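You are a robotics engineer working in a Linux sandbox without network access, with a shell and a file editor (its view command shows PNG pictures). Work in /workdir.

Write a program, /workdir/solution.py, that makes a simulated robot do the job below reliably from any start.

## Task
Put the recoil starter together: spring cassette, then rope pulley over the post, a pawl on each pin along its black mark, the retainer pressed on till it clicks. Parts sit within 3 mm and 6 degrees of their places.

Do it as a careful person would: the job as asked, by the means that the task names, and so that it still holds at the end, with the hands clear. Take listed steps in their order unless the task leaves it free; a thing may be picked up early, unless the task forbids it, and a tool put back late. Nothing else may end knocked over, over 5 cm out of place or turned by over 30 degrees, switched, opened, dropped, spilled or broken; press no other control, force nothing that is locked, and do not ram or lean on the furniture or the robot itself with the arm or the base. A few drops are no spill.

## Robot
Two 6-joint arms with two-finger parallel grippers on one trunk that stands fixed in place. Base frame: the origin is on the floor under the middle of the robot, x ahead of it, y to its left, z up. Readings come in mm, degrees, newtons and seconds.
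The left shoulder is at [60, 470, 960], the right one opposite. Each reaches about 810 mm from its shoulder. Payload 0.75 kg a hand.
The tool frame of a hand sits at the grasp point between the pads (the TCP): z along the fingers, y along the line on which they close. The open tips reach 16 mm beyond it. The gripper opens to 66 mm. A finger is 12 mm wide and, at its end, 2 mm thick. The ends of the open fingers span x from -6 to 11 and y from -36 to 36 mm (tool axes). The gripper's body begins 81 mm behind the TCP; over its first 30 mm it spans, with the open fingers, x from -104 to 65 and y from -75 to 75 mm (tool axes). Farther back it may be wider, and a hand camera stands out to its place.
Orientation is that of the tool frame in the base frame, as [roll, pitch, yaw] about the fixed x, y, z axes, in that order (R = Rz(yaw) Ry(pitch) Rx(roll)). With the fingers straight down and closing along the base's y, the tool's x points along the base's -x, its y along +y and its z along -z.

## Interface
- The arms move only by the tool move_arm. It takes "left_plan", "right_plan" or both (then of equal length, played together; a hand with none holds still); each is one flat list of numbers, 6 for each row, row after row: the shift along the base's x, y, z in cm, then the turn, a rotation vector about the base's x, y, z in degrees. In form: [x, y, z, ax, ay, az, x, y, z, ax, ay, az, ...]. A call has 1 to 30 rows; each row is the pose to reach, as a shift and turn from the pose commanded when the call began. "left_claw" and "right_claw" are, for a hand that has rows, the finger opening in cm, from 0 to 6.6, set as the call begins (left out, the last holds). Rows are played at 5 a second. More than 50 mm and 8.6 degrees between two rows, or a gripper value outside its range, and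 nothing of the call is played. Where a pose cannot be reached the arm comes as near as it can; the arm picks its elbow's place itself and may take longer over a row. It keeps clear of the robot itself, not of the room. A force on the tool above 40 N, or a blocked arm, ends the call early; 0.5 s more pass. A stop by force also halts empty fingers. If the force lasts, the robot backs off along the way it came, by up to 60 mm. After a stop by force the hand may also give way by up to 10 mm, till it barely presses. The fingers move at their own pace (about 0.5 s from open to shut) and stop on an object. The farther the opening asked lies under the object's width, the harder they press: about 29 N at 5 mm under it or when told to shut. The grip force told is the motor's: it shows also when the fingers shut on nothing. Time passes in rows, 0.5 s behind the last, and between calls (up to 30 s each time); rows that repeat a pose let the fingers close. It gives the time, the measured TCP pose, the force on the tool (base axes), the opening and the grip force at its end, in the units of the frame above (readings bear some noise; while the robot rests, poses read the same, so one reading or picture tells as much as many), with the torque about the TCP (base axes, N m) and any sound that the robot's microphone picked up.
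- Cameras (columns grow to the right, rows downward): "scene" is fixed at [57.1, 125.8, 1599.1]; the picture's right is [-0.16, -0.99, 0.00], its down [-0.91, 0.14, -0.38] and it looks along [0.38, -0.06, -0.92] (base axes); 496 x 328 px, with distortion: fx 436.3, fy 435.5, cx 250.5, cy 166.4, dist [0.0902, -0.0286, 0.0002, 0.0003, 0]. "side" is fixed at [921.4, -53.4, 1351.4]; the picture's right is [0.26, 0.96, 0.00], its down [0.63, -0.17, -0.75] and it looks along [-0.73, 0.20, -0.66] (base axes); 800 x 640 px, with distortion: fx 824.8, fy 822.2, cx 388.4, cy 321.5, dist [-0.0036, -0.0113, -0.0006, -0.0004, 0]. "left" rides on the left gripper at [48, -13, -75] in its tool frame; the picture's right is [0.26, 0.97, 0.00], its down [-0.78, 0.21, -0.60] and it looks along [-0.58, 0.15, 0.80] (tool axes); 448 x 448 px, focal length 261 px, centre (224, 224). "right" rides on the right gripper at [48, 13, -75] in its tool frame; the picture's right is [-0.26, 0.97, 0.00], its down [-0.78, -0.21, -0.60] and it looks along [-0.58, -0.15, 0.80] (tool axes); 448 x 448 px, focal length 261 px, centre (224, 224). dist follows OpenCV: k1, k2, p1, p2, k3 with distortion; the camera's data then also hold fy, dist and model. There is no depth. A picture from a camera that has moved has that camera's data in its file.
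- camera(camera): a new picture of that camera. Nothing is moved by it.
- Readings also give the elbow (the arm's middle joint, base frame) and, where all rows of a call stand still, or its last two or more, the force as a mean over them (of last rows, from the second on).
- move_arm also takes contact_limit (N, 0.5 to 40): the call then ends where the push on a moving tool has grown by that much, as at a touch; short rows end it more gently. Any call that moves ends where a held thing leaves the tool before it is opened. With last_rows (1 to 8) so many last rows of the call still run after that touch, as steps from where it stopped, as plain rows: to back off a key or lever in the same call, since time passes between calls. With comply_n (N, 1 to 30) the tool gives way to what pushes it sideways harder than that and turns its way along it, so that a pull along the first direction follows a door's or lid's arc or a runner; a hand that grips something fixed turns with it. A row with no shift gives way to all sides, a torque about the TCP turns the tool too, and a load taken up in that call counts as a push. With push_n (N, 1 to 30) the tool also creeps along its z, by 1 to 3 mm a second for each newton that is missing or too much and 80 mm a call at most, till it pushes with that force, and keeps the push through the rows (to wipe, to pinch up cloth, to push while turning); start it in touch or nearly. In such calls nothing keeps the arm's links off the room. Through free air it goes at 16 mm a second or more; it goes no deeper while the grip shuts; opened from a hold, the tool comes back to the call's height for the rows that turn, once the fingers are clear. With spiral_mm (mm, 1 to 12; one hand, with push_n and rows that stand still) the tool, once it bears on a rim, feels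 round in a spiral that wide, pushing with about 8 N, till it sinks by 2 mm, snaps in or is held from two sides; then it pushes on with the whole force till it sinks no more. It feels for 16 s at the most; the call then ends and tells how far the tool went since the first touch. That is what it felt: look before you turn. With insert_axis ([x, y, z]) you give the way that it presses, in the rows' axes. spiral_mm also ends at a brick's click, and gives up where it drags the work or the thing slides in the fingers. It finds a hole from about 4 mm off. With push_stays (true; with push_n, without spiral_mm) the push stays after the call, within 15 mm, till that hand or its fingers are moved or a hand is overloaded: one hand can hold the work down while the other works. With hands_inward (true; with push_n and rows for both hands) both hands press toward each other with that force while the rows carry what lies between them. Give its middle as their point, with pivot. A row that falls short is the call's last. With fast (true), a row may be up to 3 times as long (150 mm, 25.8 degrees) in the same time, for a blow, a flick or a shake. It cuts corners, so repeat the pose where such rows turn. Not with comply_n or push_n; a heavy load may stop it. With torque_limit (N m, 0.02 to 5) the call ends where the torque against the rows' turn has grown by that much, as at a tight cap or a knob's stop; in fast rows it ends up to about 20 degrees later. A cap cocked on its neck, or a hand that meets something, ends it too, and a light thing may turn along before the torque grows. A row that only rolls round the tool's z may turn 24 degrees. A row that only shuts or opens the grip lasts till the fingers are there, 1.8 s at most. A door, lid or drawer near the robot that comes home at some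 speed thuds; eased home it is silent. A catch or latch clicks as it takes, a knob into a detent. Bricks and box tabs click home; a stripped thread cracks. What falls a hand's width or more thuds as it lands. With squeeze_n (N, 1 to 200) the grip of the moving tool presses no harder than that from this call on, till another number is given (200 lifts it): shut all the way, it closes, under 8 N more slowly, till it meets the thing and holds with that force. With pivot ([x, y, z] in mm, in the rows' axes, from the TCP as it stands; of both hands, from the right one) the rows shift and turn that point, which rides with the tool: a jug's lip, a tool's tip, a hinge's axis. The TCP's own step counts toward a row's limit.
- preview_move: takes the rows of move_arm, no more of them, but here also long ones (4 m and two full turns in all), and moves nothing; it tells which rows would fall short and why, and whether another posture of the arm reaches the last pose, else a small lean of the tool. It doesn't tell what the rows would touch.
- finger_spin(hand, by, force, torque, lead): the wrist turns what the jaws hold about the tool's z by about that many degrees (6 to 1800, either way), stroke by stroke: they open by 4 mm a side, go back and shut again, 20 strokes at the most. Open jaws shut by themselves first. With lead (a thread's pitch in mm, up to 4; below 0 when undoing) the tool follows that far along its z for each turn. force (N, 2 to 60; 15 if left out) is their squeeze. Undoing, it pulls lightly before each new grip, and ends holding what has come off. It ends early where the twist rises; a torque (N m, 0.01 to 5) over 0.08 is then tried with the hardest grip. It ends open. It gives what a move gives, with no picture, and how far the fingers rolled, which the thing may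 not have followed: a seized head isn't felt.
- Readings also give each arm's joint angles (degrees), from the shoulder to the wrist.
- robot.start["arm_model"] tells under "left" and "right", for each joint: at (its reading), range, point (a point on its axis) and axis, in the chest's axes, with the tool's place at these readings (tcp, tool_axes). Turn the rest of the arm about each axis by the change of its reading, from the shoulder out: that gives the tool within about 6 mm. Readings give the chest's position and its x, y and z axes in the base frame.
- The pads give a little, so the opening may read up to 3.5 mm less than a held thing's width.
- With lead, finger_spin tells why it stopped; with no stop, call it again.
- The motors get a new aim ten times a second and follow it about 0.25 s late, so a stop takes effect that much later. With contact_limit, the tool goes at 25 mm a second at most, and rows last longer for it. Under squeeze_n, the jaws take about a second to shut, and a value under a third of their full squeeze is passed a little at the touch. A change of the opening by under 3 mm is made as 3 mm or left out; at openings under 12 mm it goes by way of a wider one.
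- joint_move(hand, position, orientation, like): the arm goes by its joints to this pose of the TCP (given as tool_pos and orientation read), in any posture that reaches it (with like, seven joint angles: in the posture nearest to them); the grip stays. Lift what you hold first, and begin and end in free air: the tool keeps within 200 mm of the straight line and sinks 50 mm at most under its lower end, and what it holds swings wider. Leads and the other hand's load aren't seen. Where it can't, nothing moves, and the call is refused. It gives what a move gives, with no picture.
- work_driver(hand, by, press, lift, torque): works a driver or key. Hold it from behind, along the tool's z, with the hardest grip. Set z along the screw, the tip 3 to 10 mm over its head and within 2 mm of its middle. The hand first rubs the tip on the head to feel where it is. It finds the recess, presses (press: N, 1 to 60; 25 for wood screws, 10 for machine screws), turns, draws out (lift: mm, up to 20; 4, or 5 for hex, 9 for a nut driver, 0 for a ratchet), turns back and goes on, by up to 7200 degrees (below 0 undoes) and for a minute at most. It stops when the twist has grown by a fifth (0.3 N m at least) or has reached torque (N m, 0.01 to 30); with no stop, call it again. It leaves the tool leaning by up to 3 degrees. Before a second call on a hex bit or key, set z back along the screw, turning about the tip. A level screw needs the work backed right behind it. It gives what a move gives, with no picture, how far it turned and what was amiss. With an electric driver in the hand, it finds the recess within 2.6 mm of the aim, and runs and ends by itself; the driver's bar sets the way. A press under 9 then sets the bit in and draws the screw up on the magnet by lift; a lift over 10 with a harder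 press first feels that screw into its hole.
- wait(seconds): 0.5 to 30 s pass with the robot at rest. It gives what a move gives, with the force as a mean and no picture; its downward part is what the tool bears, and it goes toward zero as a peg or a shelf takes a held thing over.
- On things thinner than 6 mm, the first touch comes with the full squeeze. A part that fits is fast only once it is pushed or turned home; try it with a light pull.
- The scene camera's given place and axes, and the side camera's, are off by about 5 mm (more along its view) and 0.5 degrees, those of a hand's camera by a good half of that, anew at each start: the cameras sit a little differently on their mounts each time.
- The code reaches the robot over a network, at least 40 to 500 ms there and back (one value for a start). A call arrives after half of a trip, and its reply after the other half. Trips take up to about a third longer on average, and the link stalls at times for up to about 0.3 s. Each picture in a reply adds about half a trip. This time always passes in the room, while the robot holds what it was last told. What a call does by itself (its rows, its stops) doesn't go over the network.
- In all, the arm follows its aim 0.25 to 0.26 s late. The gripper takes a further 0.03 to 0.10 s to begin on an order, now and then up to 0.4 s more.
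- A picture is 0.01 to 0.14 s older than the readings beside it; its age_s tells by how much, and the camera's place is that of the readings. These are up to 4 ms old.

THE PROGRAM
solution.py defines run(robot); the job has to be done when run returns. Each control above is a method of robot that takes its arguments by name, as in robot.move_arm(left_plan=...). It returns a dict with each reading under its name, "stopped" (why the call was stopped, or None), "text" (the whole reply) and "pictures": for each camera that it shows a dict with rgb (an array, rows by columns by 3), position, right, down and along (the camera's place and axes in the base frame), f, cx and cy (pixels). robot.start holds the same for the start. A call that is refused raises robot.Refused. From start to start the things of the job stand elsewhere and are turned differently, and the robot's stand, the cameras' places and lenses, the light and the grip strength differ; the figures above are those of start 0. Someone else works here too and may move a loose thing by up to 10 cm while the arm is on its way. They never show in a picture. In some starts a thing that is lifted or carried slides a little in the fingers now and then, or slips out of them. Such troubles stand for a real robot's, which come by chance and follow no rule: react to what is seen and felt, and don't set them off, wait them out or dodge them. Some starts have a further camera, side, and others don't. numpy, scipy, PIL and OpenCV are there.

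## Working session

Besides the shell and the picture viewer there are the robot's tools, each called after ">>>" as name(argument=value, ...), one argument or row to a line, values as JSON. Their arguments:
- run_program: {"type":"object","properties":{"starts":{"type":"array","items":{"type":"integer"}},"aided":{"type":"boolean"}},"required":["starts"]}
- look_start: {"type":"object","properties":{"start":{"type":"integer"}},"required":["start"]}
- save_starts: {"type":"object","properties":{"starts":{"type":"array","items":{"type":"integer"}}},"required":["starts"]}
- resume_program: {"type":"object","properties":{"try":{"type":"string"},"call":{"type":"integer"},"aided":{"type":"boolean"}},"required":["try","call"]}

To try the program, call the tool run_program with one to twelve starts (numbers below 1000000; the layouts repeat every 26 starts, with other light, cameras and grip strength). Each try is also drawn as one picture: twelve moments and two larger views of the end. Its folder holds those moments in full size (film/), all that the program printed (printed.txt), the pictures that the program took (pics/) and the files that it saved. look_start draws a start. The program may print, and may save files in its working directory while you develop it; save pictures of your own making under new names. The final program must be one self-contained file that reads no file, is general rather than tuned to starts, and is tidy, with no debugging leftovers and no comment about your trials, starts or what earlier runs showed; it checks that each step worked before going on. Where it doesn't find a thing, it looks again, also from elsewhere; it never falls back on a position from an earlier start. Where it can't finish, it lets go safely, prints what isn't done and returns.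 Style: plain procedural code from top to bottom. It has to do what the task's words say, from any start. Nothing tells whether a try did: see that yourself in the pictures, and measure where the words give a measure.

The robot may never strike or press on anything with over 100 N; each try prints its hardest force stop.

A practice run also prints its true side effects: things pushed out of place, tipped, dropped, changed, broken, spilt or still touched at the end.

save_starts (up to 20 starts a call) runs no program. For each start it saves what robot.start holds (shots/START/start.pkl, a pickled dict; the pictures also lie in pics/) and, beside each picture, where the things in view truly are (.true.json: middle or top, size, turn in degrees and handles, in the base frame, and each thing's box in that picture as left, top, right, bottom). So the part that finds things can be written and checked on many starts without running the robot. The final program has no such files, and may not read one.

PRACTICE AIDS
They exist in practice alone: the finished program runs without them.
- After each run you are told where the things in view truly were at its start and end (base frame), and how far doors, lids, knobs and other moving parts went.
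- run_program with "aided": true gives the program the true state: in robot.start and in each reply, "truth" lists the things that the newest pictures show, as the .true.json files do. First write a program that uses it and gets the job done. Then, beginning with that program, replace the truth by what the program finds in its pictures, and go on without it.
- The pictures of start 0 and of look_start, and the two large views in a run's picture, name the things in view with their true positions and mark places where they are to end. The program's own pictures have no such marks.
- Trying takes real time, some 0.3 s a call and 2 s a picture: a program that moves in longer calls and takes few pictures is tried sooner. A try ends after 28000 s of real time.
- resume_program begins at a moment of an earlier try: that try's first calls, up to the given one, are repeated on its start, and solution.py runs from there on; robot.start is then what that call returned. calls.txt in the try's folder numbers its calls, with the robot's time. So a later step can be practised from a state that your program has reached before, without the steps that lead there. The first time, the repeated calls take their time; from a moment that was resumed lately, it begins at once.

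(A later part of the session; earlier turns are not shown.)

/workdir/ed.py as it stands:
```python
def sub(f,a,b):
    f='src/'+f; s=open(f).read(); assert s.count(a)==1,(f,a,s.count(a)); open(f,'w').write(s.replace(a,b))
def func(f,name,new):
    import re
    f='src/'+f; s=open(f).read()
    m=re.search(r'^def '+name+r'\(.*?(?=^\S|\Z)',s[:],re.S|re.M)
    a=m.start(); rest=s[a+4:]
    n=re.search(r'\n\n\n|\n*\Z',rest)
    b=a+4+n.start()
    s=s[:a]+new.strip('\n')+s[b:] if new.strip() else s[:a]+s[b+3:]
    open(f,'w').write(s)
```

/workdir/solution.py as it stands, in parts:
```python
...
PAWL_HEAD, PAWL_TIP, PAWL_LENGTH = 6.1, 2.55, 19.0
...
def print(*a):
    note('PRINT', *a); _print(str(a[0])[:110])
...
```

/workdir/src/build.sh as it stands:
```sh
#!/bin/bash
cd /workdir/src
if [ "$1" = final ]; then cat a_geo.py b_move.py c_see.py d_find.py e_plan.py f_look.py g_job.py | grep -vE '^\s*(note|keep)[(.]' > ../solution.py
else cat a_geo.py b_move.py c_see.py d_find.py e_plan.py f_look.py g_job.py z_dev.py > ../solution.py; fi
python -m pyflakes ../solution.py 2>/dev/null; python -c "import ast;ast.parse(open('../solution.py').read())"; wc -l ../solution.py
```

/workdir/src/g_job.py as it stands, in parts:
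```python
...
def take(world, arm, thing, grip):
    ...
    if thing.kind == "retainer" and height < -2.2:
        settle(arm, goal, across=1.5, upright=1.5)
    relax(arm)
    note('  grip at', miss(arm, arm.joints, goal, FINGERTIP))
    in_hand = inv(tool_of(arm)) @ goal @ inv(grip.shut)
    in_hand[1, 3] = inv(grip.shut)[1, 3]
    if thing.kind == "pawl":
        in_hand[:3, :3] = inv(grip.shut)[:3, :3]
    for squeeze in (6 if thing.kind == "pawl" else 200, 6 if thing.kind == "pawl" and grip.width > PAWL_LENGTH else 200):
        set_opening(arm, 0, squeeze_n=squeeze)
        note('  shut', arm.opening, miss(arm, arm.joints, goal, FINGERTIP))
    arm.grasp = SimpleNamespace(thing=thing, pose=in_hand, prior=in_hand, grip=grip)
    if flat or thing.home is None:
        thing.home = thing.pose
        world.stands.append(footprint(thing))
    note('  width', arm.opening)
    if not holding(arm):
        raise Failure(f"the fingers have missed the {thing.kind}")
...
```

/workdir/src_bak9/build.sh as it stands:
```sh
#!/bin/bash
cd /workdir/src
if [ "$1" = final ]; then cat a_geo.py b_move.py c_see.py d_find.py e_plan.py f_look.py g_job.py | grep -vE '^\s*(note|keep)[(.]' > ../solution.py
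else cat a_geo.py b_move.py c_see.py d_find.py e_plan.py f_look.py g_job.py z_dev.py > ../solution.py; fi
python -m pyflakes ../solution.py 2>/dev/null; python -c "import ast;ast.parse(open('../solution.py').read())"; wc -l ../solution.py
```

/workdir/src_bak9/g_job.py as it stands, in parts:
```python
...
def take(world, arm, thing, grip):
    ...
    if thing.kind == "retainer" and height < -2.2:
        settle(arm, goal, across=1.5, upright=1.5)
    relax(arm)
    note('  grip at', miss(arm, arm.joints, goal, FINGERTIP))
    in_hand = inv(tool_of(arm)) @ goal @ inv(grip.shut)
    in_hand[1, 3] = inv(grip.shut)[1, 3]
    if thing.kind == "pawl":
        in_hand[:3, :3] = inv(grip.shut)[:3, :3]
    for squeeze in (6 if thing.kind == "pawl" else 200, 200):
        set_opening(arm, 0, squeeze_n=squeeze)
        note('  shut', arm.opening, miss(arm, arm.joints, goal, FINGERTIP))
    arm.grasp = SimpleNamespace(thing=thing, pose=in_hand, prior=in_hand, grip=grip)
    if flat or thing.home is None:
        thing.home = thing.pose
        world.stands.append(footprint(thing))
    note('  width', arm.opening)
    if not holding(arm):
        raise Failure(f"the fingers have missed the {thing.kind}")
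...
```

```bash
cd /workdir; cat > _e.py <<'E'
from ed import *
sub('g_job.py','''    for squeeze in (6 if thing.kind == "pawl" else 200, 6 if thing.kind == "pawl" and grip.width > PAWL_LENGTH else 200):
''','''    for squeeze in (6 if thing.kind == "pawl" else 200, 200):
''')
E
python _e.py; diff -r src runs/067_start262/solution.py >/dev/null 2>&1; src/build.sh; diff solution.py runs/067_start262/solution.py && echo "same as tested"; src/build.sh final; python -m pyflakes solution.py; awk 'length>120' solution.py | wc -l; grep -nE "note|keep\(|traceback|open\(|pickle|truth" solution.py; cp -r src src_bak10; cp solution.py final_v1.py
```

```text
1952 ../solution.py
same as tested
1797 ../solution.py
0
1231:    """The part of a kind, not yet noted as seated, that a picture shows nearest to a spot, or None.
python3.13: No module named pyflakes
```

>>> run_program(
  starts=[267,268,269,270,271,272,273,274,275,276,277,278],
)

```text
start 267: the program ran to its end; ended at 529 s after 329 calls; force stops 0; side effects: none; picture: runs/071_start267/film.png
truly, at the start (base frame, mm): starter housing middle [505.0, -8.0, 729.0], turned 44.0 degrees; spring cassette middle [614.0, -144.0, 707.0], turned 24.0 degrees; rope pulley middle [330.0, 49.0, 718.0], turned -58.0 degrees; starter pawl middle [499.0, -222.0, 706.0], turned -110.0 degrees; starter pawl middle [511.0, 136.0, 706.0], turned 112.0 degrees; retainer middle [445.0, -142.0, 709.0], turned -61.0 degrees; fuel bottle cap middle [530.0, 247.0, 886.0], turned -45.0 degrees; fuel bottle middle [530.0, 247.0, 797.0], turned -45.0 degrees; funnel middle [643.0, 163.0, 752.0], turned -45.0 degrees; parts scale tare button middle [699.0, 353.0, 721.0], slid to -0.0 (shut 0.0, open 2.0);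 index card middle [530.0, 530.0, 703.0], turned -39.0 degrees; parts scale middle [721.0, 453.0, 711.0], turned -45.0 degrees; hose clips carton middle [721.0, 7.0, 737.0], turned -31.0 degrees
truly, at the end (base frame, mm): starter housing middle [505.0, -7.0, 729.0], turned 45.0 degrees; spring cassette middle [513.0, -14.0, 711.0], turned 43.0 degrees; rope pulley middle [512.0, -14.0, 732.0], turned -65.0 degrees; starter pawl middle [499.0, -4.0, 743.0], turned 129.0 degrees; starter pawl middle [525.0, -25.0, 743.0], turned -53.0 degrees; retainer middle [513.0, -14.0, 756.0], turned -37.0 degrees; ink pad middle [452.0, 693.0, 710.0], turned -45.0 degrees; rubber stamp middle [325.0, 764.0, 741.0], turned -35.0 degrees; index card middle [530.0, 530.0, 703.0], turned -39.0 degrees; fuel bottle cap middle [530.0, 247.0, 886.0], turned -45.0 degrees
truly, parts that move: parts scale tare button slides from 0 (shut) to 2 (open) mm: -0 at the start, -0 to -0 on the way, -0 at the end
Trouble: the retainer is not where it was.
The starter is assembled.

start 268: the program ran to its end; ended at 515 s after 308 calls; force stops 0; side effects: none; picture: runs/071_start268/film.png
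truly, at the start (base frame, mm): starter housing middle [420.0, 80.0, 729.0], turned -45.0 degrees; spring cassette middle [319.0, 222.0, 707.0], turned 138.0 degrees; rope pulley middle [256.0, 108.0, 718.0], turned 166.0 degrees; starter pawl middle [367.0, -131.0, 706.0], turned -119.0 degrees; starter pawl middle [483.0, -16.0, 706.0], turned 69.0 degrees; retainer middle [308.0, 14.0, 709.0], turned -86.0 degrees; fuel bottle cap middle [424.0, 354.0, 886.0], turned -45.0 degrees; fuel bottle middle [424.0, 354.0, 797.0], turned -45.0 degrees; funnel middle [537.0, 269.0, 752.0], turned -45.0 degrees; hose clips carton middle [615.0, 113.0, 737.0], turned -31.0 degrees; parts scale tare button middle [593.0, 459.0, 721.0], slid to -0.0 (shut 0.0, open 2.0); measuring jug middle [778.0, 325.0, 774.0], turned 55.0 degrees; index card middle [424.0, 636.0, 703.0], turned -39.0 degrees; parts scale middle [615.0, 559.0, 711.0], turned -45.0 degrees
truly, at the end (base frame, mm): starter housing middle [420.0, 79.0, 729.0], turned -45.0 degrees; spring cassette middle [413.0, 71.0, 711.0], turned -171.0 degrees; rope pulley middle [413.0, 71.0, 732.0], turned 63.0 degrees; starter pawl middle [413.0, 53.0, 743.0], turned -106.0 degrees; starter pawl middle [414.0, 88.0, 743.0], turned 75.0 degrees; retainer middle [413.0, 72.0, 756.0], turned -101.0 degrees; fuel bottle cap middle [424.0, 354.0, 886.0], turned -45.0 degrees; fuel bottle middle [424.0, 354.0, 797.0], turned -45.0 degrees
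truly, parts that move: parts scale tare button slides from 0 (shut) to 2 (open) mm: -0 at the start, -0 to -0 on the way, -0 at the end
Trouble: the cassette is not where it was.
The starter is assembled.

start 269: the program ran to its end; ended at 493 s after 324 calls; force stops 0; side effects: none; picture: runs/071_start269/film.png
truly, at the start (base frame, mm): starter housing middle [485.0, 149.0, 729.0], turned -47.0 degrees; spring cassette middle [453.0, 308.0, 707.0], turned -83.0 degrees; rope pulley middle [351.0, 224.0, 718.0], turned -19.0 degrees; starter pawl middle [370.0, 95.0, 706.0], turned -168.0 degrees; starter pawl middle [563.0, -18.0, 706.0], turned -112.0 degrees; retainer middle [335.0, 358.0, 709.0], turned 96.0 degrees; fuel bottle cap middle [495.0, 424.0, 886.0], turned -45.0 degrees; fuel bottle middle [495.0, 424.0, 797.0], turned -45.0 degrees; funnel middle [608.0, 340.0, 752.0], turned -45.0 degrees; hose clips carton middle [686.0, 184.0, 737.0], turned -31.0 degrees; parts scale tare button middle [664.0, 530.0, 721.0], slid to -0.0 (shut 0.0, open 2.0)
truly, at the end (base frame, mm): starter housing middle [482.0, 149.0, 729.0], turned -49.0 degrees; spring cassette middle [474.0, 142.0, 711.0], turned -57.0 degrees; rope pulley middle [475.0, 142.0, 732.0], turned 32.0 degrees; starter pawl middle [466.0, 128.0, 743.0], turned -138.0 degrees; starter pawl middle [484.0, 156.0, 743.0], turned 46.0 degrees; retainer middle [474.0, 142.0, 756.0], turned 92.0 degrees; fuel bottle cap middle [495.0, 424.0, 886.0], turned -45.0 degrees; fuel bottle middle [495.0, 424.0, 797.0], turned -45.0 degrees
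truly, parts that move: parts scale tare button slides from 0 (shut) to 2 (open) mm: -0 at the start, -0 to -0 on the way, -0 at the end
The starter is assembled.

start 270: the program ran to its end; ended at 522 s after 321 calls; force stops 0; side effects: none; picture: runs/071_start270/film.png
truly, at the start (base frame, mm): starter housing middle [298.0, -79.0, 729.0], turned -142.0 degrees; spring cassette middle [437.0, 88.0, 707.0], turned 24.0 degrees; rope pulley middle [299.0, 122.0, 718.0], turned -94.0 degrees; starter pawl middle [525.0, 122.0, 706.0], turned 49.0 degrees; starter pawl middle [443.0, 17.0, 706.0], turned 31.0 degrees; retainer middle [441.0, -186.0, 709.0], turned 103.0 degrees; fuel bottle cap middle [600.0, 150.0, 886.0], turned -90.0 degrees; hose clips carton middle [565.0, -155.0, 737.0], turned -76.0 degrees; fuel bottle middle [600.0, 150.0, 797.0], turned -90.0 degrees; funnel middle [620.0, 10.0, 752.0], turned -90.0 degrees
truly, at the end (base frame, mm): starter housing middle [297.0, -74.0, 729.0], turned -143.0 degrees; spring cassette middle [291.0, -66.0, 711.0], turned -26.0 degrees; rope pulley middle [291.0, -66.0, 732.0], turned -55.0 degrees; starter pawl middle [306.0, -75.0, 743.0], turned -44.0 degrees; starter pawl middle [276.0, -59.0, 743.0], turned 139.0 degrees; retainer middle [290.0, -66.0, 756.0], turned 125.0 degrees
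truly, parts that move: parts scale tare button slides from 0 (shut) to 2 (open) mm: -0 at the start, -0 to -0 on the way, -0 at the end
Trouble: the pawl is not where it was.
Trouble: the pawl is not where it was.
The starter is assembled.

start 271: the program ran to its end; ended at 473 s after 256 calls; force stops 0; side effects: none; picture: runs/071_start271/film.png
truly, at the start (base frame, mm): starter housing middle [331.0, 30.0, 729.0], turned 48.0 degrees; spring cassette middle [342.0, 250.0, 707.0], turned -158.0 degrees; rope pulley middle [395.0, 157.0, 718.0], turned 46.0 degrees; starter pawl middle [454.0, -43.0, 706.0], turned 164.0 degrees; starter pawl middle [411.0, -99.0, 706.0], turned -21.0 degrees; retainer middle [507.0, 65.0, 709.0], turned 29.0 degrees; fuel bottle cap middle [389.0, 389.0, 886.0], turned -45.0 degrees; fuel bottle middle [389.0, 389.0, 797.0], turned -45.0 degrees; funnel middle [502.0, 304.0, 752.0], turned -45.0 degrees; hose clips carton middle [580.0, 148.0, 737.0], turned -31.0 degrees
truly, at the end (base frame, mm): starter housing middle [330.0, 34.0, 729.0], turned 49.0 degrees; spring cassette middle [338.0, 27.0, 711.0], turned -167.0 degrees; rope pulley middle [339.0, 28.0, 732.0], turned 35.0 degrees; starter pawl middle [331.0, 13.0, 743.0], turned -134.0 degrees; starter pawl middle [347.0, 43.0, 743.0], turned 46.0 degrees; retainer middle [338.0, 27.0, 756.0], turned -173.0 degrees; fuel bottle cap middle [389.0, 389.0, 886.0], turned -45.0 degrees; fuel bottle middle [389.0, 389.0, 797.0], turned -45.0 degrees
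The starter is assembled.

start 272: the program ran to its end; ended at 726 s after 408 calls; force stops 0; side effects: none; picture: runs/071_start272/film.png
truly, at the start (base frame, mm): starter housing middle [499.0, -124.0, 729.0], turned 38.0 degrees; spring cassette middle [435.0, 223.0, 707.0], turned 137.0 degrees; rope pulley middle [377.0, 97.0, 718.0], turned 124.0 degrees; starter pawl middle [553.0, 131.0, 706.0], turned 101.0 degrees; starter pawl middle [528.0, 76.0, 706.0], turned 129.0 degrees; retainer middle [572.0, -29.0, 709.0], turned 37.0 degrees; fuel bottle cap middle [530.0, 318.0, 886.0], turned -45.0 degrees; fuel bottle middle [530.0, 318.0, 797.0], turned -45.0 degrees; funnel middle [643.0, 233.0, 752.0], turned -45.0 degrees
truly, at the end (base frame, mm): starter housing middle [499.0, -126.0, 729.0], turned 37.0 degrees; spring cassette middle [505.0, -134.0, 711.0], turned 49.0 degrees; rope pulley middle [505.0, -134.0, 732.0], turned 102.0 degrees; starter pawl middle [494.0, -119.0, 743.0], turned 112.0 degrees; starter pawl middle [515.0, -147.0, 743.0], turned -67.0 degrees; retainer middle [505.0, -134.0, 756.0], turned 24.0 degrees; fuel bottle cap middle [530.0, 318.0, 886.0], turned -45.0 degrees; ink pad middle [452.0, 763.0, 710.0], turned -45.0 degrees; index card middle [530.0, 601.0, 703.0], turned -39.0 degrees; rubber stamp middle [325.0, 834.0, 741.0], turned -35.0 degrees; fuel bottle middle [530.0, 318.0, 797.0], turned -45.0 degrees
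truly, parts that move: parts scale tare button slides from 0 (shut) to 2 (open) mm: -0 at the start, -0 to -0 on the way, -0 at the end
Trouble: the left arm was stopped: stopped in row 8 (left hand): the held thing left the tool; the commanded pose is now the measured one.
The starter is assembled.

start 273: the program ran to its end; ended at 526 s after 265 calls; force stops 0; side effects: none; picture: runs/071_start273/film.png
truly, at the start (base frame, mm): starter housing middle [455.0, 186.0, 729.0], turned -45.0 degrees; spring cassette middle [433.0, 359.0, 707.0], turned 103.0 degrees; rope pulley middle [343.0, 277.0, 718.0], turned 123.0 degrees; starter pawl middle [547.0, 146.0, 706.0], turned 43.0 degrees; starter pawl middle [456.0, -58.0, 706.0], turned 129.0 degrees; retainer middle [452.0, 20.0, 709.0], turned -52.0 degrees; fuel bottle cap middle [460.0, 460.0, 886.0], turned -45.0 degrees; fuel bottle middle [460.0, 460.0, 797.0], turned -45.0 degrees; funnel middle [573.0, 375.0, 752.0], turned -45.0 degrees; hose clips carton middle [651.0, 219.0, 737.0], turned -31.0 degrees; parts scale tare button middle [629.0, 565.0, 721.0], slid to -0.0 (shut 0.0, open 2.0)
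truly, at the end (base frame, mm): starter housing middle [454.0, 188.0, 729.0], turned -45.0 degrees; spring cassette middle [447.0, 180.0, 711.0], turned 119.0 degrees; rope pulley middle [446.0, 180.0, 732.0], turned 61.0 degrees; starter pawl middle [447.0, 197.0, 743.0], turned 71.0 degrees; starter pawl middle [445.0, 162.0, 743.0], turned -107.0 degrees; retainer middle [446.0, 181.0, 756.0], turned -32.0 degrees; fuel bottle cap middle [460.0, 460.0, 886.0], turned -45.0 degrees; fuel bottle middle [460.0, 460.0, 797.0], turned -45.0 degrees; index card middle [460.0, 742.0, 703.0], turned -39.0 degrees; parts scale tare button middle [629.0, 565.0, 721.0], slid to -0.0 (shut 0.0, open 2.0); funnel middle [573.0, 375.0, 752.0], turned -45.0 degrees
truly, parts that move: parts scale tare button slides from 0 (shut) to 2 (open) mm: -0 at the start, -0 to -0 on the way, -0 at the end
The starter is assembled.

start 274: the program ran to its end; ended at 559 s after 366 calls; force stops 0; side effects: none; picture: runs/071_start274/film.png
truly, at the start (base frame, mm): starter housing middle [402.0, -50.0, 729.0], turned 32.0 degrees; spring cassette middle [437.0, 129.0, 707.0], turned -6.0 degrees; rope pulley middle [309.0, 160.0, 718.0], turned -51.0 degrees; starter pawl middle [559.0, -58.0, 706.0], turned 132.0 degrees; starter pawl middle [513.0, 54.0, 706.0], turned -77.0 degrees; retainer middle [466.0, -193.0, 709.0], turned 112.0 degrees; fuel bottle cap middle [459.0, 318.0, 886.0], turned -45.0 degrees; fuel bottle middle [459.0, 318.0, 797.0], turned -45.0 degrees; funnel middle [573.0, 234.0, 752.0], turned -45.0 degrees; hose clips carton middle [651.0, 78.0, 737.0], turned -31.0 degrees; parts scale tare button middle [628.0, 424.0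, 721.0], slid to -0.0 (shut 0.0, open 2.0)
truly, at the end (base frame, mm): starter housing middle [401.0, -50.0, 729.0], turned 32.0 degrees; spring cassette middle [406.0, -59.0, 711.0], turned -20.0 degrees; rope pulley middle [407.0, -59.0, 732.0], turned 154.0 degrees; starter pawl middle [424.0, -59.0, 743.0], turned -15.0 degrees; starter pawl middle [390.0, -60.0, 743.0], turned 168.0 degrees; retainer middle [407.0, -59.0, 756.0], turned 116.0 degrees; fuel bottle cap middle [459.0, 318.0, 886.0], turned -45.0 degrees; index card middle [459.0, 601.0, 703.0], turned -39.0 degrees; fuel bottle middle [459.0, 318.0, 797.0], turned -45.0 degrees; ink pad middle [381.0, 764.0, 710.0], turned -45.0 degrees
truly, parts that move: parts scale tare button slides from 0 (shut) to 2 (open) mm: -0 at the start, -0 to -0 on the way, -0 at the end
The starter is assembled.

start 275: the program ran to its end; ended at 524 s after 315 calls; force stops 0; side effects: none; picture: runs/071_start275/film.png
truly, at the start (base frame, mm): starter housing middle [403.0, -40.0, 729.0], turned -90.0 degrees; spring cassette middle [468.0, 128.0, 707.0], turned -77.0 degrees; rope pulley middle [269.0, 71.0, 718.0], turned 91.0 degrees; starter pawl middle [409.0, -144.0, 706.0], turned -41.0 degrees; starter pawl middle [529.0, 47.0, 706.0], turned -173.0 degrees; retainer middle [261.0, -68.0, 709.0], turned 137.0 degrees; fuel bottle cap middle [600.0, 150.0, 886.0], turned -90.0 degrees; fuel bottle middle [600.0, 150.0, 797.0], turned -90.0 degrees; funnel middle [620.0, 10.0, 752.0], turned -90.0 degrees; hose clips carton middle [565.0, -155.0, 737.0], turned -76.0 degrees
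truly, at the end (base frame, mm): starter housing middle [402.0, -43.0, 729.0], turned -90.0 degrees; spring cassette middle [391.0, -44.0, 711.0], turned -77.0 degrees; rope pulley middle [391.0, -43.0, 732.0], turned 121.0 degrees; starter pawl middle [406.0, -52.0, 743.0], turned -46.0 degrees; starter pawl middle [377.0, -34.0, 743.0], turned 132.0 degrees; retainer middle [391.0, -43.0, 756.0], turned 139.0 degrees; spark plugs carton middle [565.0, 725.0, 729.0], turned -99.0 degrees
truly, parts that move: parts scale tare button slides from 0 (shut) to 2 (open) mm: -0 at the start, -0 to -0 on the way, -0 at the end
Trouble: the cassette is not where it was.
The starter is assembled.

start 276: the program ran to its end; ended at 528 s after 349 calls; force stops 0; side effects: none; picture: runs/071_start276/film.png
truly, at the start (base frame, mm): starter housing middle [444.0, 117.0, 729.0], turned -46.0 degrees; spring cassette middle [232.0, 141.0, 707.0], turned -94.0 degrees; rope pulley middle [380.0, -25.0, 718.0], turned -58.0 degrees; starter pawl middle [346.0, 245.0, 706.0], turned 161.0 degrees; starter pawl middle [500.0, 17.0, 706.0], turned 107.0 degrees; retainer middle [565.0, 62.0, 709.0], turned -123.0 degrees; fuel bottle cap middle [459.0, 389.0, 886.0], turned -45.0 degrees; fuel bottle middle [459.0, 389.0, 797.0], turned -45.0 degrees; funnel middle [573.0, 304.0, 752.0], turned -45.0 degrees; hose clips carton middle [650.0, 149.0, 737.0], turned -31.0 degrees
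truly, at the end (base frame, mm): starter housing middle [443.0, 117.0, 729.0], turned -47.0 degrees; spring cassette middle [435.0, 109.0, 711.0], turned -51.0 degrees; rope pulley middle [435.0, 110.0, 732.0], turned 13.0 degrees; starter pawl middle [449.0, 121.0, 743.0], turned 26.0 degrees; starter pawl middle [421.0, 100.0, 743.0], turned -158.0 degrees; retainer middle [435.0, 109.0, 756.0], turned -31.0 degrees; fuel bottle cap middle [459.0, 389.0, 886.0], turned -45.0 degrees; fuel bottle middle [459.0, 389.0, 797.0], turned -45.0 degrees
truly, parts that move: parts scale tare button slides from 0 (shut) to 2 (open) mm: -0 at the start, -0 to -0 on the way, -0 at the end
The starter is assembled.

start 277: the program ran to its end; ended at 606 s after 334 calls; force stops 0; side effects: none; picture: runs/071_start277/film.png
truly, at the start (base frame, mm): starter housing middle [499.0, 3.0, 729.0], turned -132.0 degrees; spring cassette middle [336.0, 215.0, 707.0], turned 85.0 degrees; rope pulley middle [389.0, 119.0, 718.0], turned -45.0 degrees; starter pawl middle [382.0, -100.0, 706.0], turned 41.0 degrees; starter pawl middle [501.0, -136.0, 706.0], turned -175.0 degrees; retainer middle [621.0, -62.0, 709.0], turned -146.0 degrees; fuel bottle cap middle [460.0, 318.0, 886.0], turned -45.0 degrees; fuel bottle middle [460.0, 318.0, 797.0], turned -45.0 degrees; funnel middle [573.0, 233.0, 752.0], turned -45.0 degrees; hose clips carton middle [651.0, 78.0, 737.0], turned -31.0 degrees
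truly, at the end (base frame, mm): starter housing middle [496.0, 4.0, 729.0], turned -130.0 degrees; spring cassette middle [489.0, 10.0, 711.0], turned -75.0 degrees; rope pulley middle [489.0, 11.0, 732.0], turned -141.0 degrees; starter pawl middle [497.0, 26.0, 743.0], turned 49.0 degrees; starter pawl middle [482.0, -5.0, 743.0], turned -130.0 degrees; retainer middle [488.0, 11.0, 756.0], turned 162.0 degrees; fuel bottle cap middle [460.0, 318.0, 886.0], turned -45.0 degrees; fuel bottle middle [460.0, 318.0, 797.0], turned -45.0 degrees
truly, parts that move: parts scale tare button slides from 0 (shut) to 2 (open) mm: -0 at the start, -0 to -0 on the way, -0 at the end
The starter is assembled.

start 278: the program ran to its end; ended at 609 s after 316 calls; force stops 0; side effects: none; picture: runs/071_start278/film.png
truly, at the start (base frame, mm): starter housing middle [490.0, 80.0, 729.0], turned -45.0 degrees; spring cassette middle [388.0, 253.0, 707.0], turned -135.0 degrees; rope pulley middle [331.0, 172.0, 718.0], turned -24.0 degrees; starter pawl middle [481.0, -142.0, 706.0], turned -95.0 degrees; starter pawl middle [267.0, 55.0, 706.0], turned -104.0 degrees; retainer middle [365.0, 16.0, 709.0], turned -17.0 degrees; fuel bottle cap middle [495.0, 354.0, 886.0], turned -45.0 degrees; fuel bottle middle [495.0, 354.0, 797.0], turned -45.0 degrees; funnel middle [608.0, 269.0, 752.0], turned -45.0 degrees; parts scale tare button middle [664.0, 459.0, 721.0], slid to -0.0 (shut 0.0, open 2.0); hose clips carton middle [686.0, 113.0, 737.0], turned -31.0 degrees
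truly, at the end (base frame, mm): starter housing middle [491.0, 82.0, 729.0], turned -47.0 degrees; spring cassette middle [484.0, 74.0, 711.0], turned -106.0 degrees; rope pulley middle [483.0, 74.0, 732.0], turned 51.0 degrees; starter pawl middle [479.0, 57.0, 743.0], turned -116.0 degrees; starter pawl middle [487.0, 90.0, 743.0], turned 63.0 degrees; retainer middle [483.0, 75.0, 756.0], turned -9.0 degrees; fuel bottle cap middle [495.0, 354.0, 886.0], turned -45.0 degrees; fuel bottle middle [495.0, 354.0, 797.0], turned -45.0 degrees
truly, parts that move: parts scale tare button slides from 0 (shut) to 2 (open) mm: -0 at the start, -0 to -0 on the way, -0 at the end
Trouble: the pawl is not where it was.
The starter is assembled.
```

```bash
cd /workdir; cat > lint.py <<'E'
import ast,builtins,symtable,sys
src=open('solution.py').read(); tree=ast.parse(src); top=symtable.symtable(src,'s','exec')
defined={s.get_name() for s in top.get_symbols() if s.is_assigned() or s.is_imported() or s.is_namespace()}
used=set()
def walk(t):
    for s in t.get_symbols():
        if s.is_referenced() and (t is top or s.is_global()): used.add(s.get_name())
    for c in t.get_children(): walk(c)
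walk(top)
print('undefined',sorted(n for n in used-defined if not hasattr(builtins,n)))
print('unused globals',sorted(defined-{n.id for n in ast.walk(tree) if isinstance(n,ast.Name) and isinstance(n.ctx,ast.Load)}))
for f in ast.walk(tree):
    if isinstance(f,ast.FunctionDef):
        loads={n.id for n in ast.walk(f) if isinstance(n,ast.Name) and isinstance(n.ctx,ast.Load)}
        stores={n.id for n in ast.walk(f) if isinstance(n,ast.Name) and isinstance(n.ctx,ast.Store)}|{a.arg for a in f.args.args}
        if stores-loads-{'_'}: print(' unused in',f.name,stores-loads-{'_'})
names=[n.name for n in tree.body if isinstance(n,ast.FunctionDef)]
print('twice',[n for n in set(names) if names.count(n)>1],'long',sum(len(l)>120 for l in src.split('\n')))
E
python lint.py; sed -n '18,26p' runs/070_start229/calls.txt | cut -c1-260; grep -n "left the tool" runs/070_start229/calls.txt | cut -c1-300
```

```text
undefined []
unused globals ['run']
twice [] long 0
18 50.3 s camera
19 50.4 s camera
20 58.1 s move_arm
21 60.3 s move_arm
22 60.4 s camera
23 62.1 s move_arm
24 63.9 s move_arm
25 63.9 s camera
26 66.6 s move_arm
```

View /workdir/runs/071_start272/film.png

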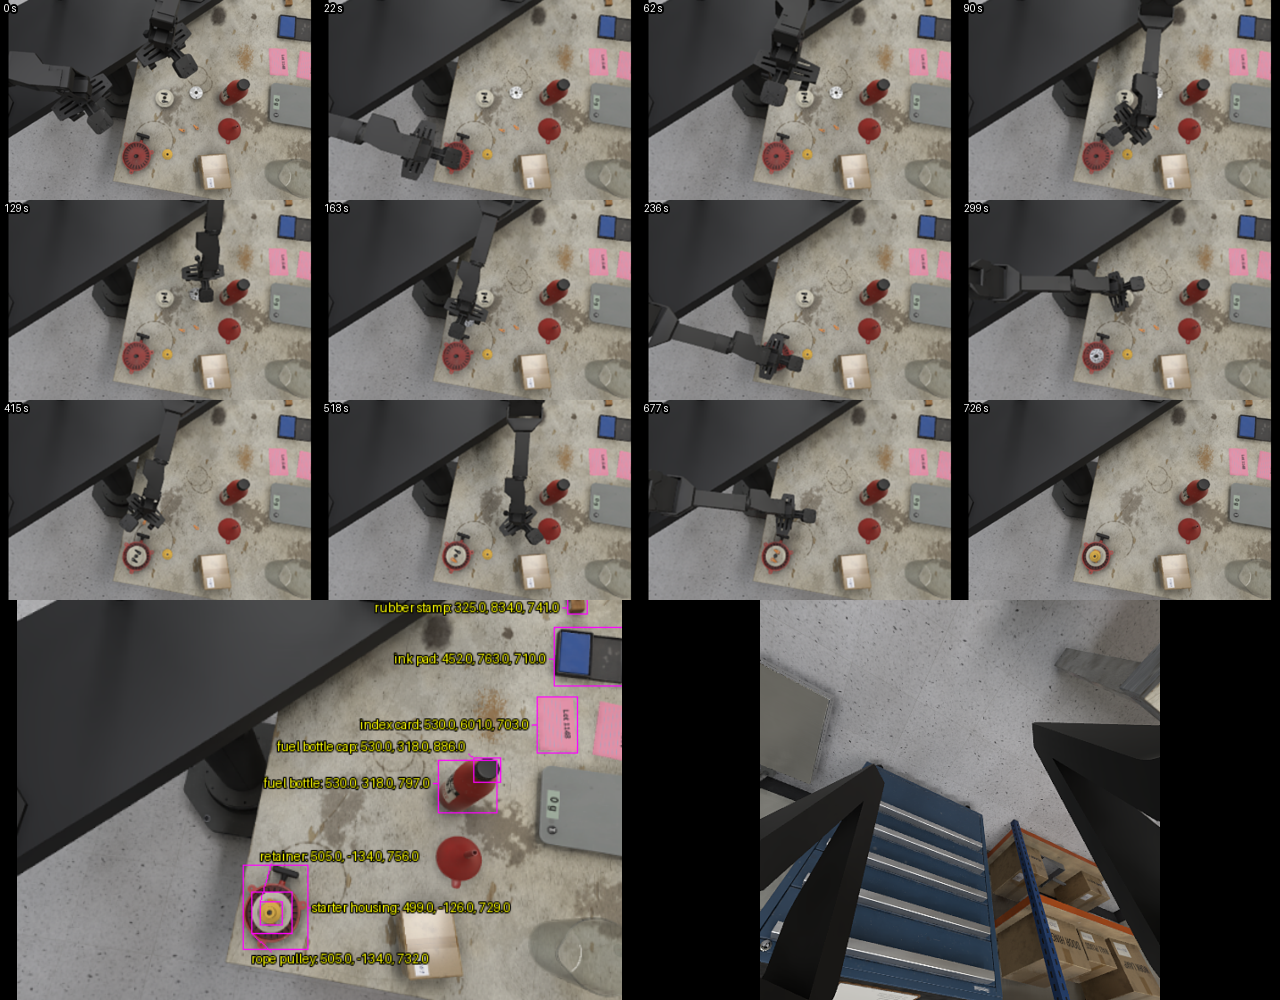

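>>> run_program(
  starts=[279,280,281,282,283,284,285],
)

```text
start 279: the program ran to its end; ended at 497 s after 281 calls; force stops 0; side effects: none; picture: runs/072_start279/film.png
truly, at the start (base frame, mm): starter housing middle [435.0, 108.0, 729.0], turned -59.0 degrees; spring cassette middle [591.0, 54.0, 707.0], turned -47.0 degrees; rope pulley middle [270.0, 317.0, 718.0], turned -132.0 degrees; starter pawl middle [378.0, -15.0, 706.0], turned 22.0 degrees; starter pawl middle [419.0, -76.0, 706.0], turned -125.0 degrees; retainer middle [579.0, -30.0, 709.0], turned -44.0 degrees; fuel bottle cap middle [460.0, 389.0, 886.0], turned -45.0 degrees; fuel bottle middle [460.0, 389.0, 797.0], turned -45.0 degrees; funnel middle [573.0, 304.0, 752.0], turned -45.0 degrees; hose clips carton middle [651.0, 148.0, 737.0], turned -31.0 degrees
truly, at the end (base frame, mm): starter housing middle [436.0, 109.0, 729.0], turned -60.0 degrees; spring cassette middle [427.0, 103.0, 711.0], turned -91.0 degrees; rope pulley middle [427.0, 103.0, 732.0], turned -136.0 degrees; starter pawl middle [433.0, 119.0, 743.0], turned 55.0 degrees; starter pawl middle [421.0, 86.0, 743.0], turned -126.0 degrees; retainer middle [427.0, 103.0, 756.0], turned -48.0 degrees; fuel bottle cap middle [460.0, 389.0, 886.0], turned -45.0 degrees; fuel bottle middle [460.0, 389.0, 797.0], turned -45.0 degrees; index card middle [460.0, 672.0, 703.0], turned -39.0 degrees; ink pad middle [382.0, 834.0, 710.0], turned -45.0 degrees
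truly, parts that move: parts scale tare button slides from 0 (shut) to 2 (open) mm: -0 at the start, -0 to -0 on the way, -0 at the end
Trouble: the cassette is not where it was.
The starter is assembled.

start 280: the program ran to its end; ended at 450 s after 253 calls; force stops 0; side effects: none; picture: runs/072_start280/film.png
truly, at the start (base frame, mm): starter housing middle [444.0, 28.0, 729.0], turned 20.0 degrees; spring cassette middle [342.0, 284.0, 707.0], turned 145.0 degrees; rope pulley middle [285.0, 136.0, 718.0], turned 43.0 degrees; starter pawl middle [390.0, 213.0, 706.0], turned 150.0 degrees; starter pawl middle [266.0, 0.0, 706.0], turned -36.0 degrees; retainer middle [411.0, -137.0, 709.0], turned -145.0 degrees; fuel bottle cap middle [424.0, 354.0, 886.0], turned -45.0 degrees; fuel bottle middle [424.0, 354.0, 797.0], turned -45.0 degrees; funnel middle [537.0, 269.0, 752.0], turned -45.0 degrees; hose clips carton middle [615.0, 113.0, 737.0], turned -31.0 degrees; parts scale tare button middle [593.0, 459.0, 721.0], slid to -0.0 (shut 0.0, open 2.0); measuring jug middle [778.0, 325.0, 774.0], turned 55.0 degrees; parts scale middle [615.0, 559.0, 711.0], turned -45.0 degrees
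truly, at the end (base frame, mm): starter housing middle [353.0, 4.0, 729.0], turned 21.0 degrees; spring cassette middle [356.0, -7.0, 711.0], turned 77.0 degrees; rope pulley middle [357.0, -6.0, 732.0], turned -26.0 degrees; starter pawl middle [373.0, -6.0, 743.0], turned -15.0 degrees; starter pawl middle [339.0, -6.0, 743.0], turned 165.0 degrees; retainer middle [356.0, -6.0, 756.0], turned -122.0 degrees; fuel bottle cap middle [424.0, 354.0, 886.0], turned -45.0 degrees; fuel bottle middle [424.0, 354.0, 797.0], turned -45.0 degrees; index card middle [424.0, 636.0, 703.0], turned -39.0 degrees; parts scale tare button middle [593.0, 459.0, 721.0], slid to -0.0 (shut 0.0, open 2.0); ink pad middle [346.0, 799.0, 710.0], turned -45.0 degrees; parts scale middle [615.0, 559.0, 711.0], turned -45.0 degrees
truly, parts that move: parts scale tare button slides from 0 (shut) to 2 (open) mm: -0 at the start, -0 to -0 on the way, -0 at the end
The starter is assembled.

start 281: the program ran to its end; ended at 428 s after 286 calls; force stops 0; side effects: none; picture: runs/072_start281/film.png
truly, at the start (base frame, mm): starter housing middle [502.0, 143.0, 729.0], turned -44.0 degrees; spring cassette middle [339.0, 145.0, 707.0], turned 70.0 degrees; rope pulley middle [453.0, -25.0, 718.0], turned 61.0 degrees; starter pawl middle [556.0, 19.0, 706.0], turned 141.0 degrees; starter pawl middle [550.0, 58.0, 706.0], turned 119.0 degrees; retainer middle [404.0, 284.0, 709.0], turned 173.0 degrees; fuel bottle cap middle [495.0, 424.0, 886.0], turned -45.0 degrees; fuel bottle middle [495.0, 424.0, 797.0], turned -45.0 degrees; funnel middle [608.0, 340.0, 752.0], turned -45.0 degrees; hose clips carton middle [686.0, 184.0, 737.0], turned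 -31.0 degrees
truly, at the end (base frame, mm): starter housing middle [502.0, 144.0, 729.0], turned -45.0 degrees; spring cassette middle [495.0, 136.0, 711.0], turned 90.0 degrees; rope pulley middle [496.0, 136.0, 732.0], turned 94.0 degrees; starter pawl middle [505.0, 121.0, 743.0], turned -76.0 degrees; starter pawl middle [487.0, 151.0, 743.0], turned 105.0 degrees; retainer middle [495.0, 136.0, 756.0], turned 175.0 degrees; fuel bottle cap middle [495.0, 424.0, 886.0], turned -45.0 degrees; fuel bottle middle [495.0, 424.0, 797.0], turned -45.0 degrees; index card middle [495.0, 707.0, 703.0], turned -39.0 degrees
truly, parts that move: parts scale tare button slides from 0 (shut) to 2 (open) mm: -0 at the start, -0 to -0 on the way, -0 at the end
Trouble: the left arm was stopped: stopped in row 9 (left hand): the held thing left the tool; the commanded pose is now the measured one.
The starter is assembled.

start 282: the program ran to its end; ended at 453 s after 284 calls; force stops 0; side effects: none; picture: runs/072_start282/film.png
truly, at the start (base frame, mm): starter housing middle [429.0, 52.0, 729.0], turned -49.0 degrees; spring cassette middle [316.0, 272.0, 707.0], turned 40.0 degrees; rope pulley middle [353.0, 162.0, 718.0], turned -59.0 degrees; starter pawl middle [329.0, -12.0, 706.0], turned 38.0 degrees; starter pawl middle [560.0, 22.0, 706.0], turned 61.0 degrees; retainer middle [434.0, -127.0, 709.0], turned 166.0 degrees; fuel bottle cap middle [424.0, 354.0, 886.0], turned -45.0 degrees; fuel bottle middle [424.0, 354.0, 797.0], turned -45.0 degrees; funnel middle [537.0, 269.0, 752.0], turned -45.0 degrees; hose clips carton middle [615.0, 113.0, 737.0], turned -31.0 degrees
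truly, at the end (base frame, mm): starter housing middle [430.0, 53.0, 729.0], turned -48.0 degrees; spring cassette middle [422.0, 45.0, 711.0], turned 38.0 degrees; rope pulley middle [421.0, 45.0, 732.0], turned -144.0 degrees; starter pawl middle [430.0, 60.0, 743.0], turned 47.0 degrees; starter pawl middle [413.0, 30.0, 743.0], turned -134.0 degrees; retainer middle [422.0, 46.0, 756.0], turned 173.0 degrees; fuel bottle cap middle [424.0, 354.0, 886.0], turned -45.0 degrees; fuel bottle middle [424.0, 354.0, 797.0], turned -45.0 degrees; index card middle [424.0, 636.0, 703.0], turned -39.0 degrees; parts scale tare button middle [593.0, 459.0, 721.0], slid to -0.0 (shut 0.0, open 2.0); parts scale middle [615.0, 559.0, 711.0], turned -45.0 degrees
truly, parts that move: parts scale tare button slides from 0 (shut) to 2 (open) mm: -0 at the start, -0 to -0 on the way, -0 at the end
The starter is assembled.

start 283: the program ran to its end; ended at 523 s after 298 calls; force stops 0; side effects: none; picture: runs/072_start283/film.png
truly, at the start (base frame, mm): starter housing middle [455.0, 45.0, 729.0], turned -45.0 degrees; spring cassette middle [421.0, 215.0, 707.0], turned -107.0 degrees; rope pulley middle [260.0, 97.0, 718.0], turned 33.0 degrees; starter pawl middle [489.0, 169.0, 706.0], turned -86.0 degrees; starter pawl middle [547.0, -11.0, 706.0], turned -22.0 degrees; retainer middle [414.0, -125.0, 709.0], turned 94.0 degrees; fuel bottle cap middle [460.0, 318.0, 886.0], turned -45.0 degrees; fuel bottle middle [460.0, 318.0, 797.0], turned -45.0 degrees; funnel middle [573.0, 233.0, 752.0], turned -45.0 degrees; hose clips carton middle [651.0, 78.0, 737.0], turned -31.0 degrees; parts scale tare button middle [629.0, 424.0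, 721.0], slid to -0.0 (shut 0.0, open 2.0)
truly, at the end (base frame, mm): starter housing middle [454.0, 47.0, 729.0], turned -46.0 degrees; spring cassette middle [447.0, 40.0, 711.0], turned 28.0 degrees; rope pulley middle [446.0, 39.0, 732.0], turned 91.0 degrees; starter pawl middle [454.0, 24.0, 743.0], turned -78.0 degrees; starter pawl middle [439.0, 54.0, 743.0], turned 104.0 degrees; retainer middle [447.0, 40.0, 756.0], turned 133.0 degrees; fuel bottle cap middle [460.0, 318.0, 886.0], turned -45.0 degrees; index card middle [460.0, 601.0, 703.0], turned -39.0 degrees; fuel bottle middle [460.0, 318.0, 797.0], turned -45.0 degrees
truly, parts that move: parts scale tare button slides from 0 (shut) to 2 (open) mm: -0 at the start, -0 to -0 on the way, -0 at the end
The starter is assembled.

start 284: the program ran to its end; ended at 559 s after 305 calls; force stops 0; side effects: none; picture: runs/072_start284/film.png
truly, at the start (base frame, mm): starter housing middle [457.0, 80.0, 729.0], turned -36.0 degrees; spring cassette middle [428.0, 258.0, 707.0], turned 64.0 degrees; rope pulley middle [327.0, 192.0, 718.0], turned -88.0 degrees; starter pawl middle [396.0, -64.0, 706.0], turned -171.0 degrees; starter pawl middle [429.0, -110.0, 706.0], turned 79.0 degrees; retainer middle [582.0, -28.0, 709.0], turned -61.0 degrees; fuel bottle cap middle [495.0, 354.0, 886.0], turned -45.0 degrees; fuel bottle middle [495.0, 354.0, 797.0], turned -45.0 degrees; funnel middle [608.0, 269.0, 752.0], turned -45.0 degrees; hose clips carton middle [686.0, 113.0, 737.0], turned -31.0 degrees
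truly, at the end (base frame, mm): starter housing middle [452.0, 82.0, 729.0], turned -37.0 degrees; spring cassette middle [447.0, 73.0, 711.0], turned 27.0 degrees; rope pulley middle [446.0, 74.0, 732.0], turned -140.0 degrees; starter pawl middle [440.0, 59.0, 743.0], turned -126.0 degrees; starter pawl middle [454.0, 90.0, 743.0], turned 52.0 degrees; retainer middle [446.0, 73.0, 756.0], turned -50.0 degrees; fuel bottle cap middle [495.0, 354.0, 886.0], turned -45.0 degrees; fuel bottle middle [495.0, 354.0, 797.0], turned -45.0 degrees; index card middle [495.0, 637.0, 703.0], turned -39.0 degrees
truly, parts that move: parts scale tare button slides from 0 (shut) to 2 (open) mm: -0 at the start, -0 to -0 on the way, -0 at the end
The starter is assembled.

start 285: the program ran to its end; ended at 510 s after 299 calls; force stops 0; side effects: none; picture: runs/072_start285/film.png
truly, at the start (base frame, mm): starter housing middle [406.0, -3.0, 729.0], turned -47.0 degrees; spring cassette middle [453.0, -153.0, 707.0], turned -144.0 degrees; rope pulley middle [281.0, 129.0, 718.0], turned -76.0 degrees; starter pawl middle [594.0, -111.0, 706.0], turned -1.0 degrees; starter pawl middle [257.0, 29.0, 706.0], turned 87.0 degrees; retainer middle [572.0, -54.0, 709.0], turned -58.0 degrees; fuel bottle cap middle [495.0, 283.0, 886.0], turned -45.0 degrees; fuel bottle middle [495.0, 283.0, 797.0], turned -45.0 degrees; funnel middle [608.0, 198.0, 752.0], turned -45.0 degrees; parts scale tare button middle [664.0, 388.0, 721.0], slid to -0.0 (shut 0.0, open 2.0)
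truly, at the end (base frame, mm): starter housing middle [409.0, -3.0, 729.0], turned -46.0 degrees; spring cassette middle [402.0, -10.0, 711.0], turned -129.0 degrees; rope pulley middle [402.0, -11.0, 732.0], turned 147.0 degrees; starter pawl middle [419.0, -13.0, 743.0], turned -21.0 degrees; starter pawl middle [385.0, -9.0, 743.0], turned 163.0 degrees; retainer middle [401.0, -11.0, 756.0], turned -48.0 degrees; fuel bottle cap middle [495.0, 283.0, 886.0], turned -45.0 degrees; index card middle [495.0, 566.0, 703.0], turned -39.0 degrees; ink pad middle [417.0, 728.0, 710.0], turned -45.0 degrees; rubber stamp middle [290.0, 799.0, 741.0], turned -35.0 degrees; fuel bottle middle [495.0, 283.0, 797.0], turned -45.0 degrees
truly, parts that move: parts scale tare button slides from 0 (shut) to 2 (open) mm: -0 at the start, -0 to -0 on the way, -0 at the end
The starter is assembled.
```

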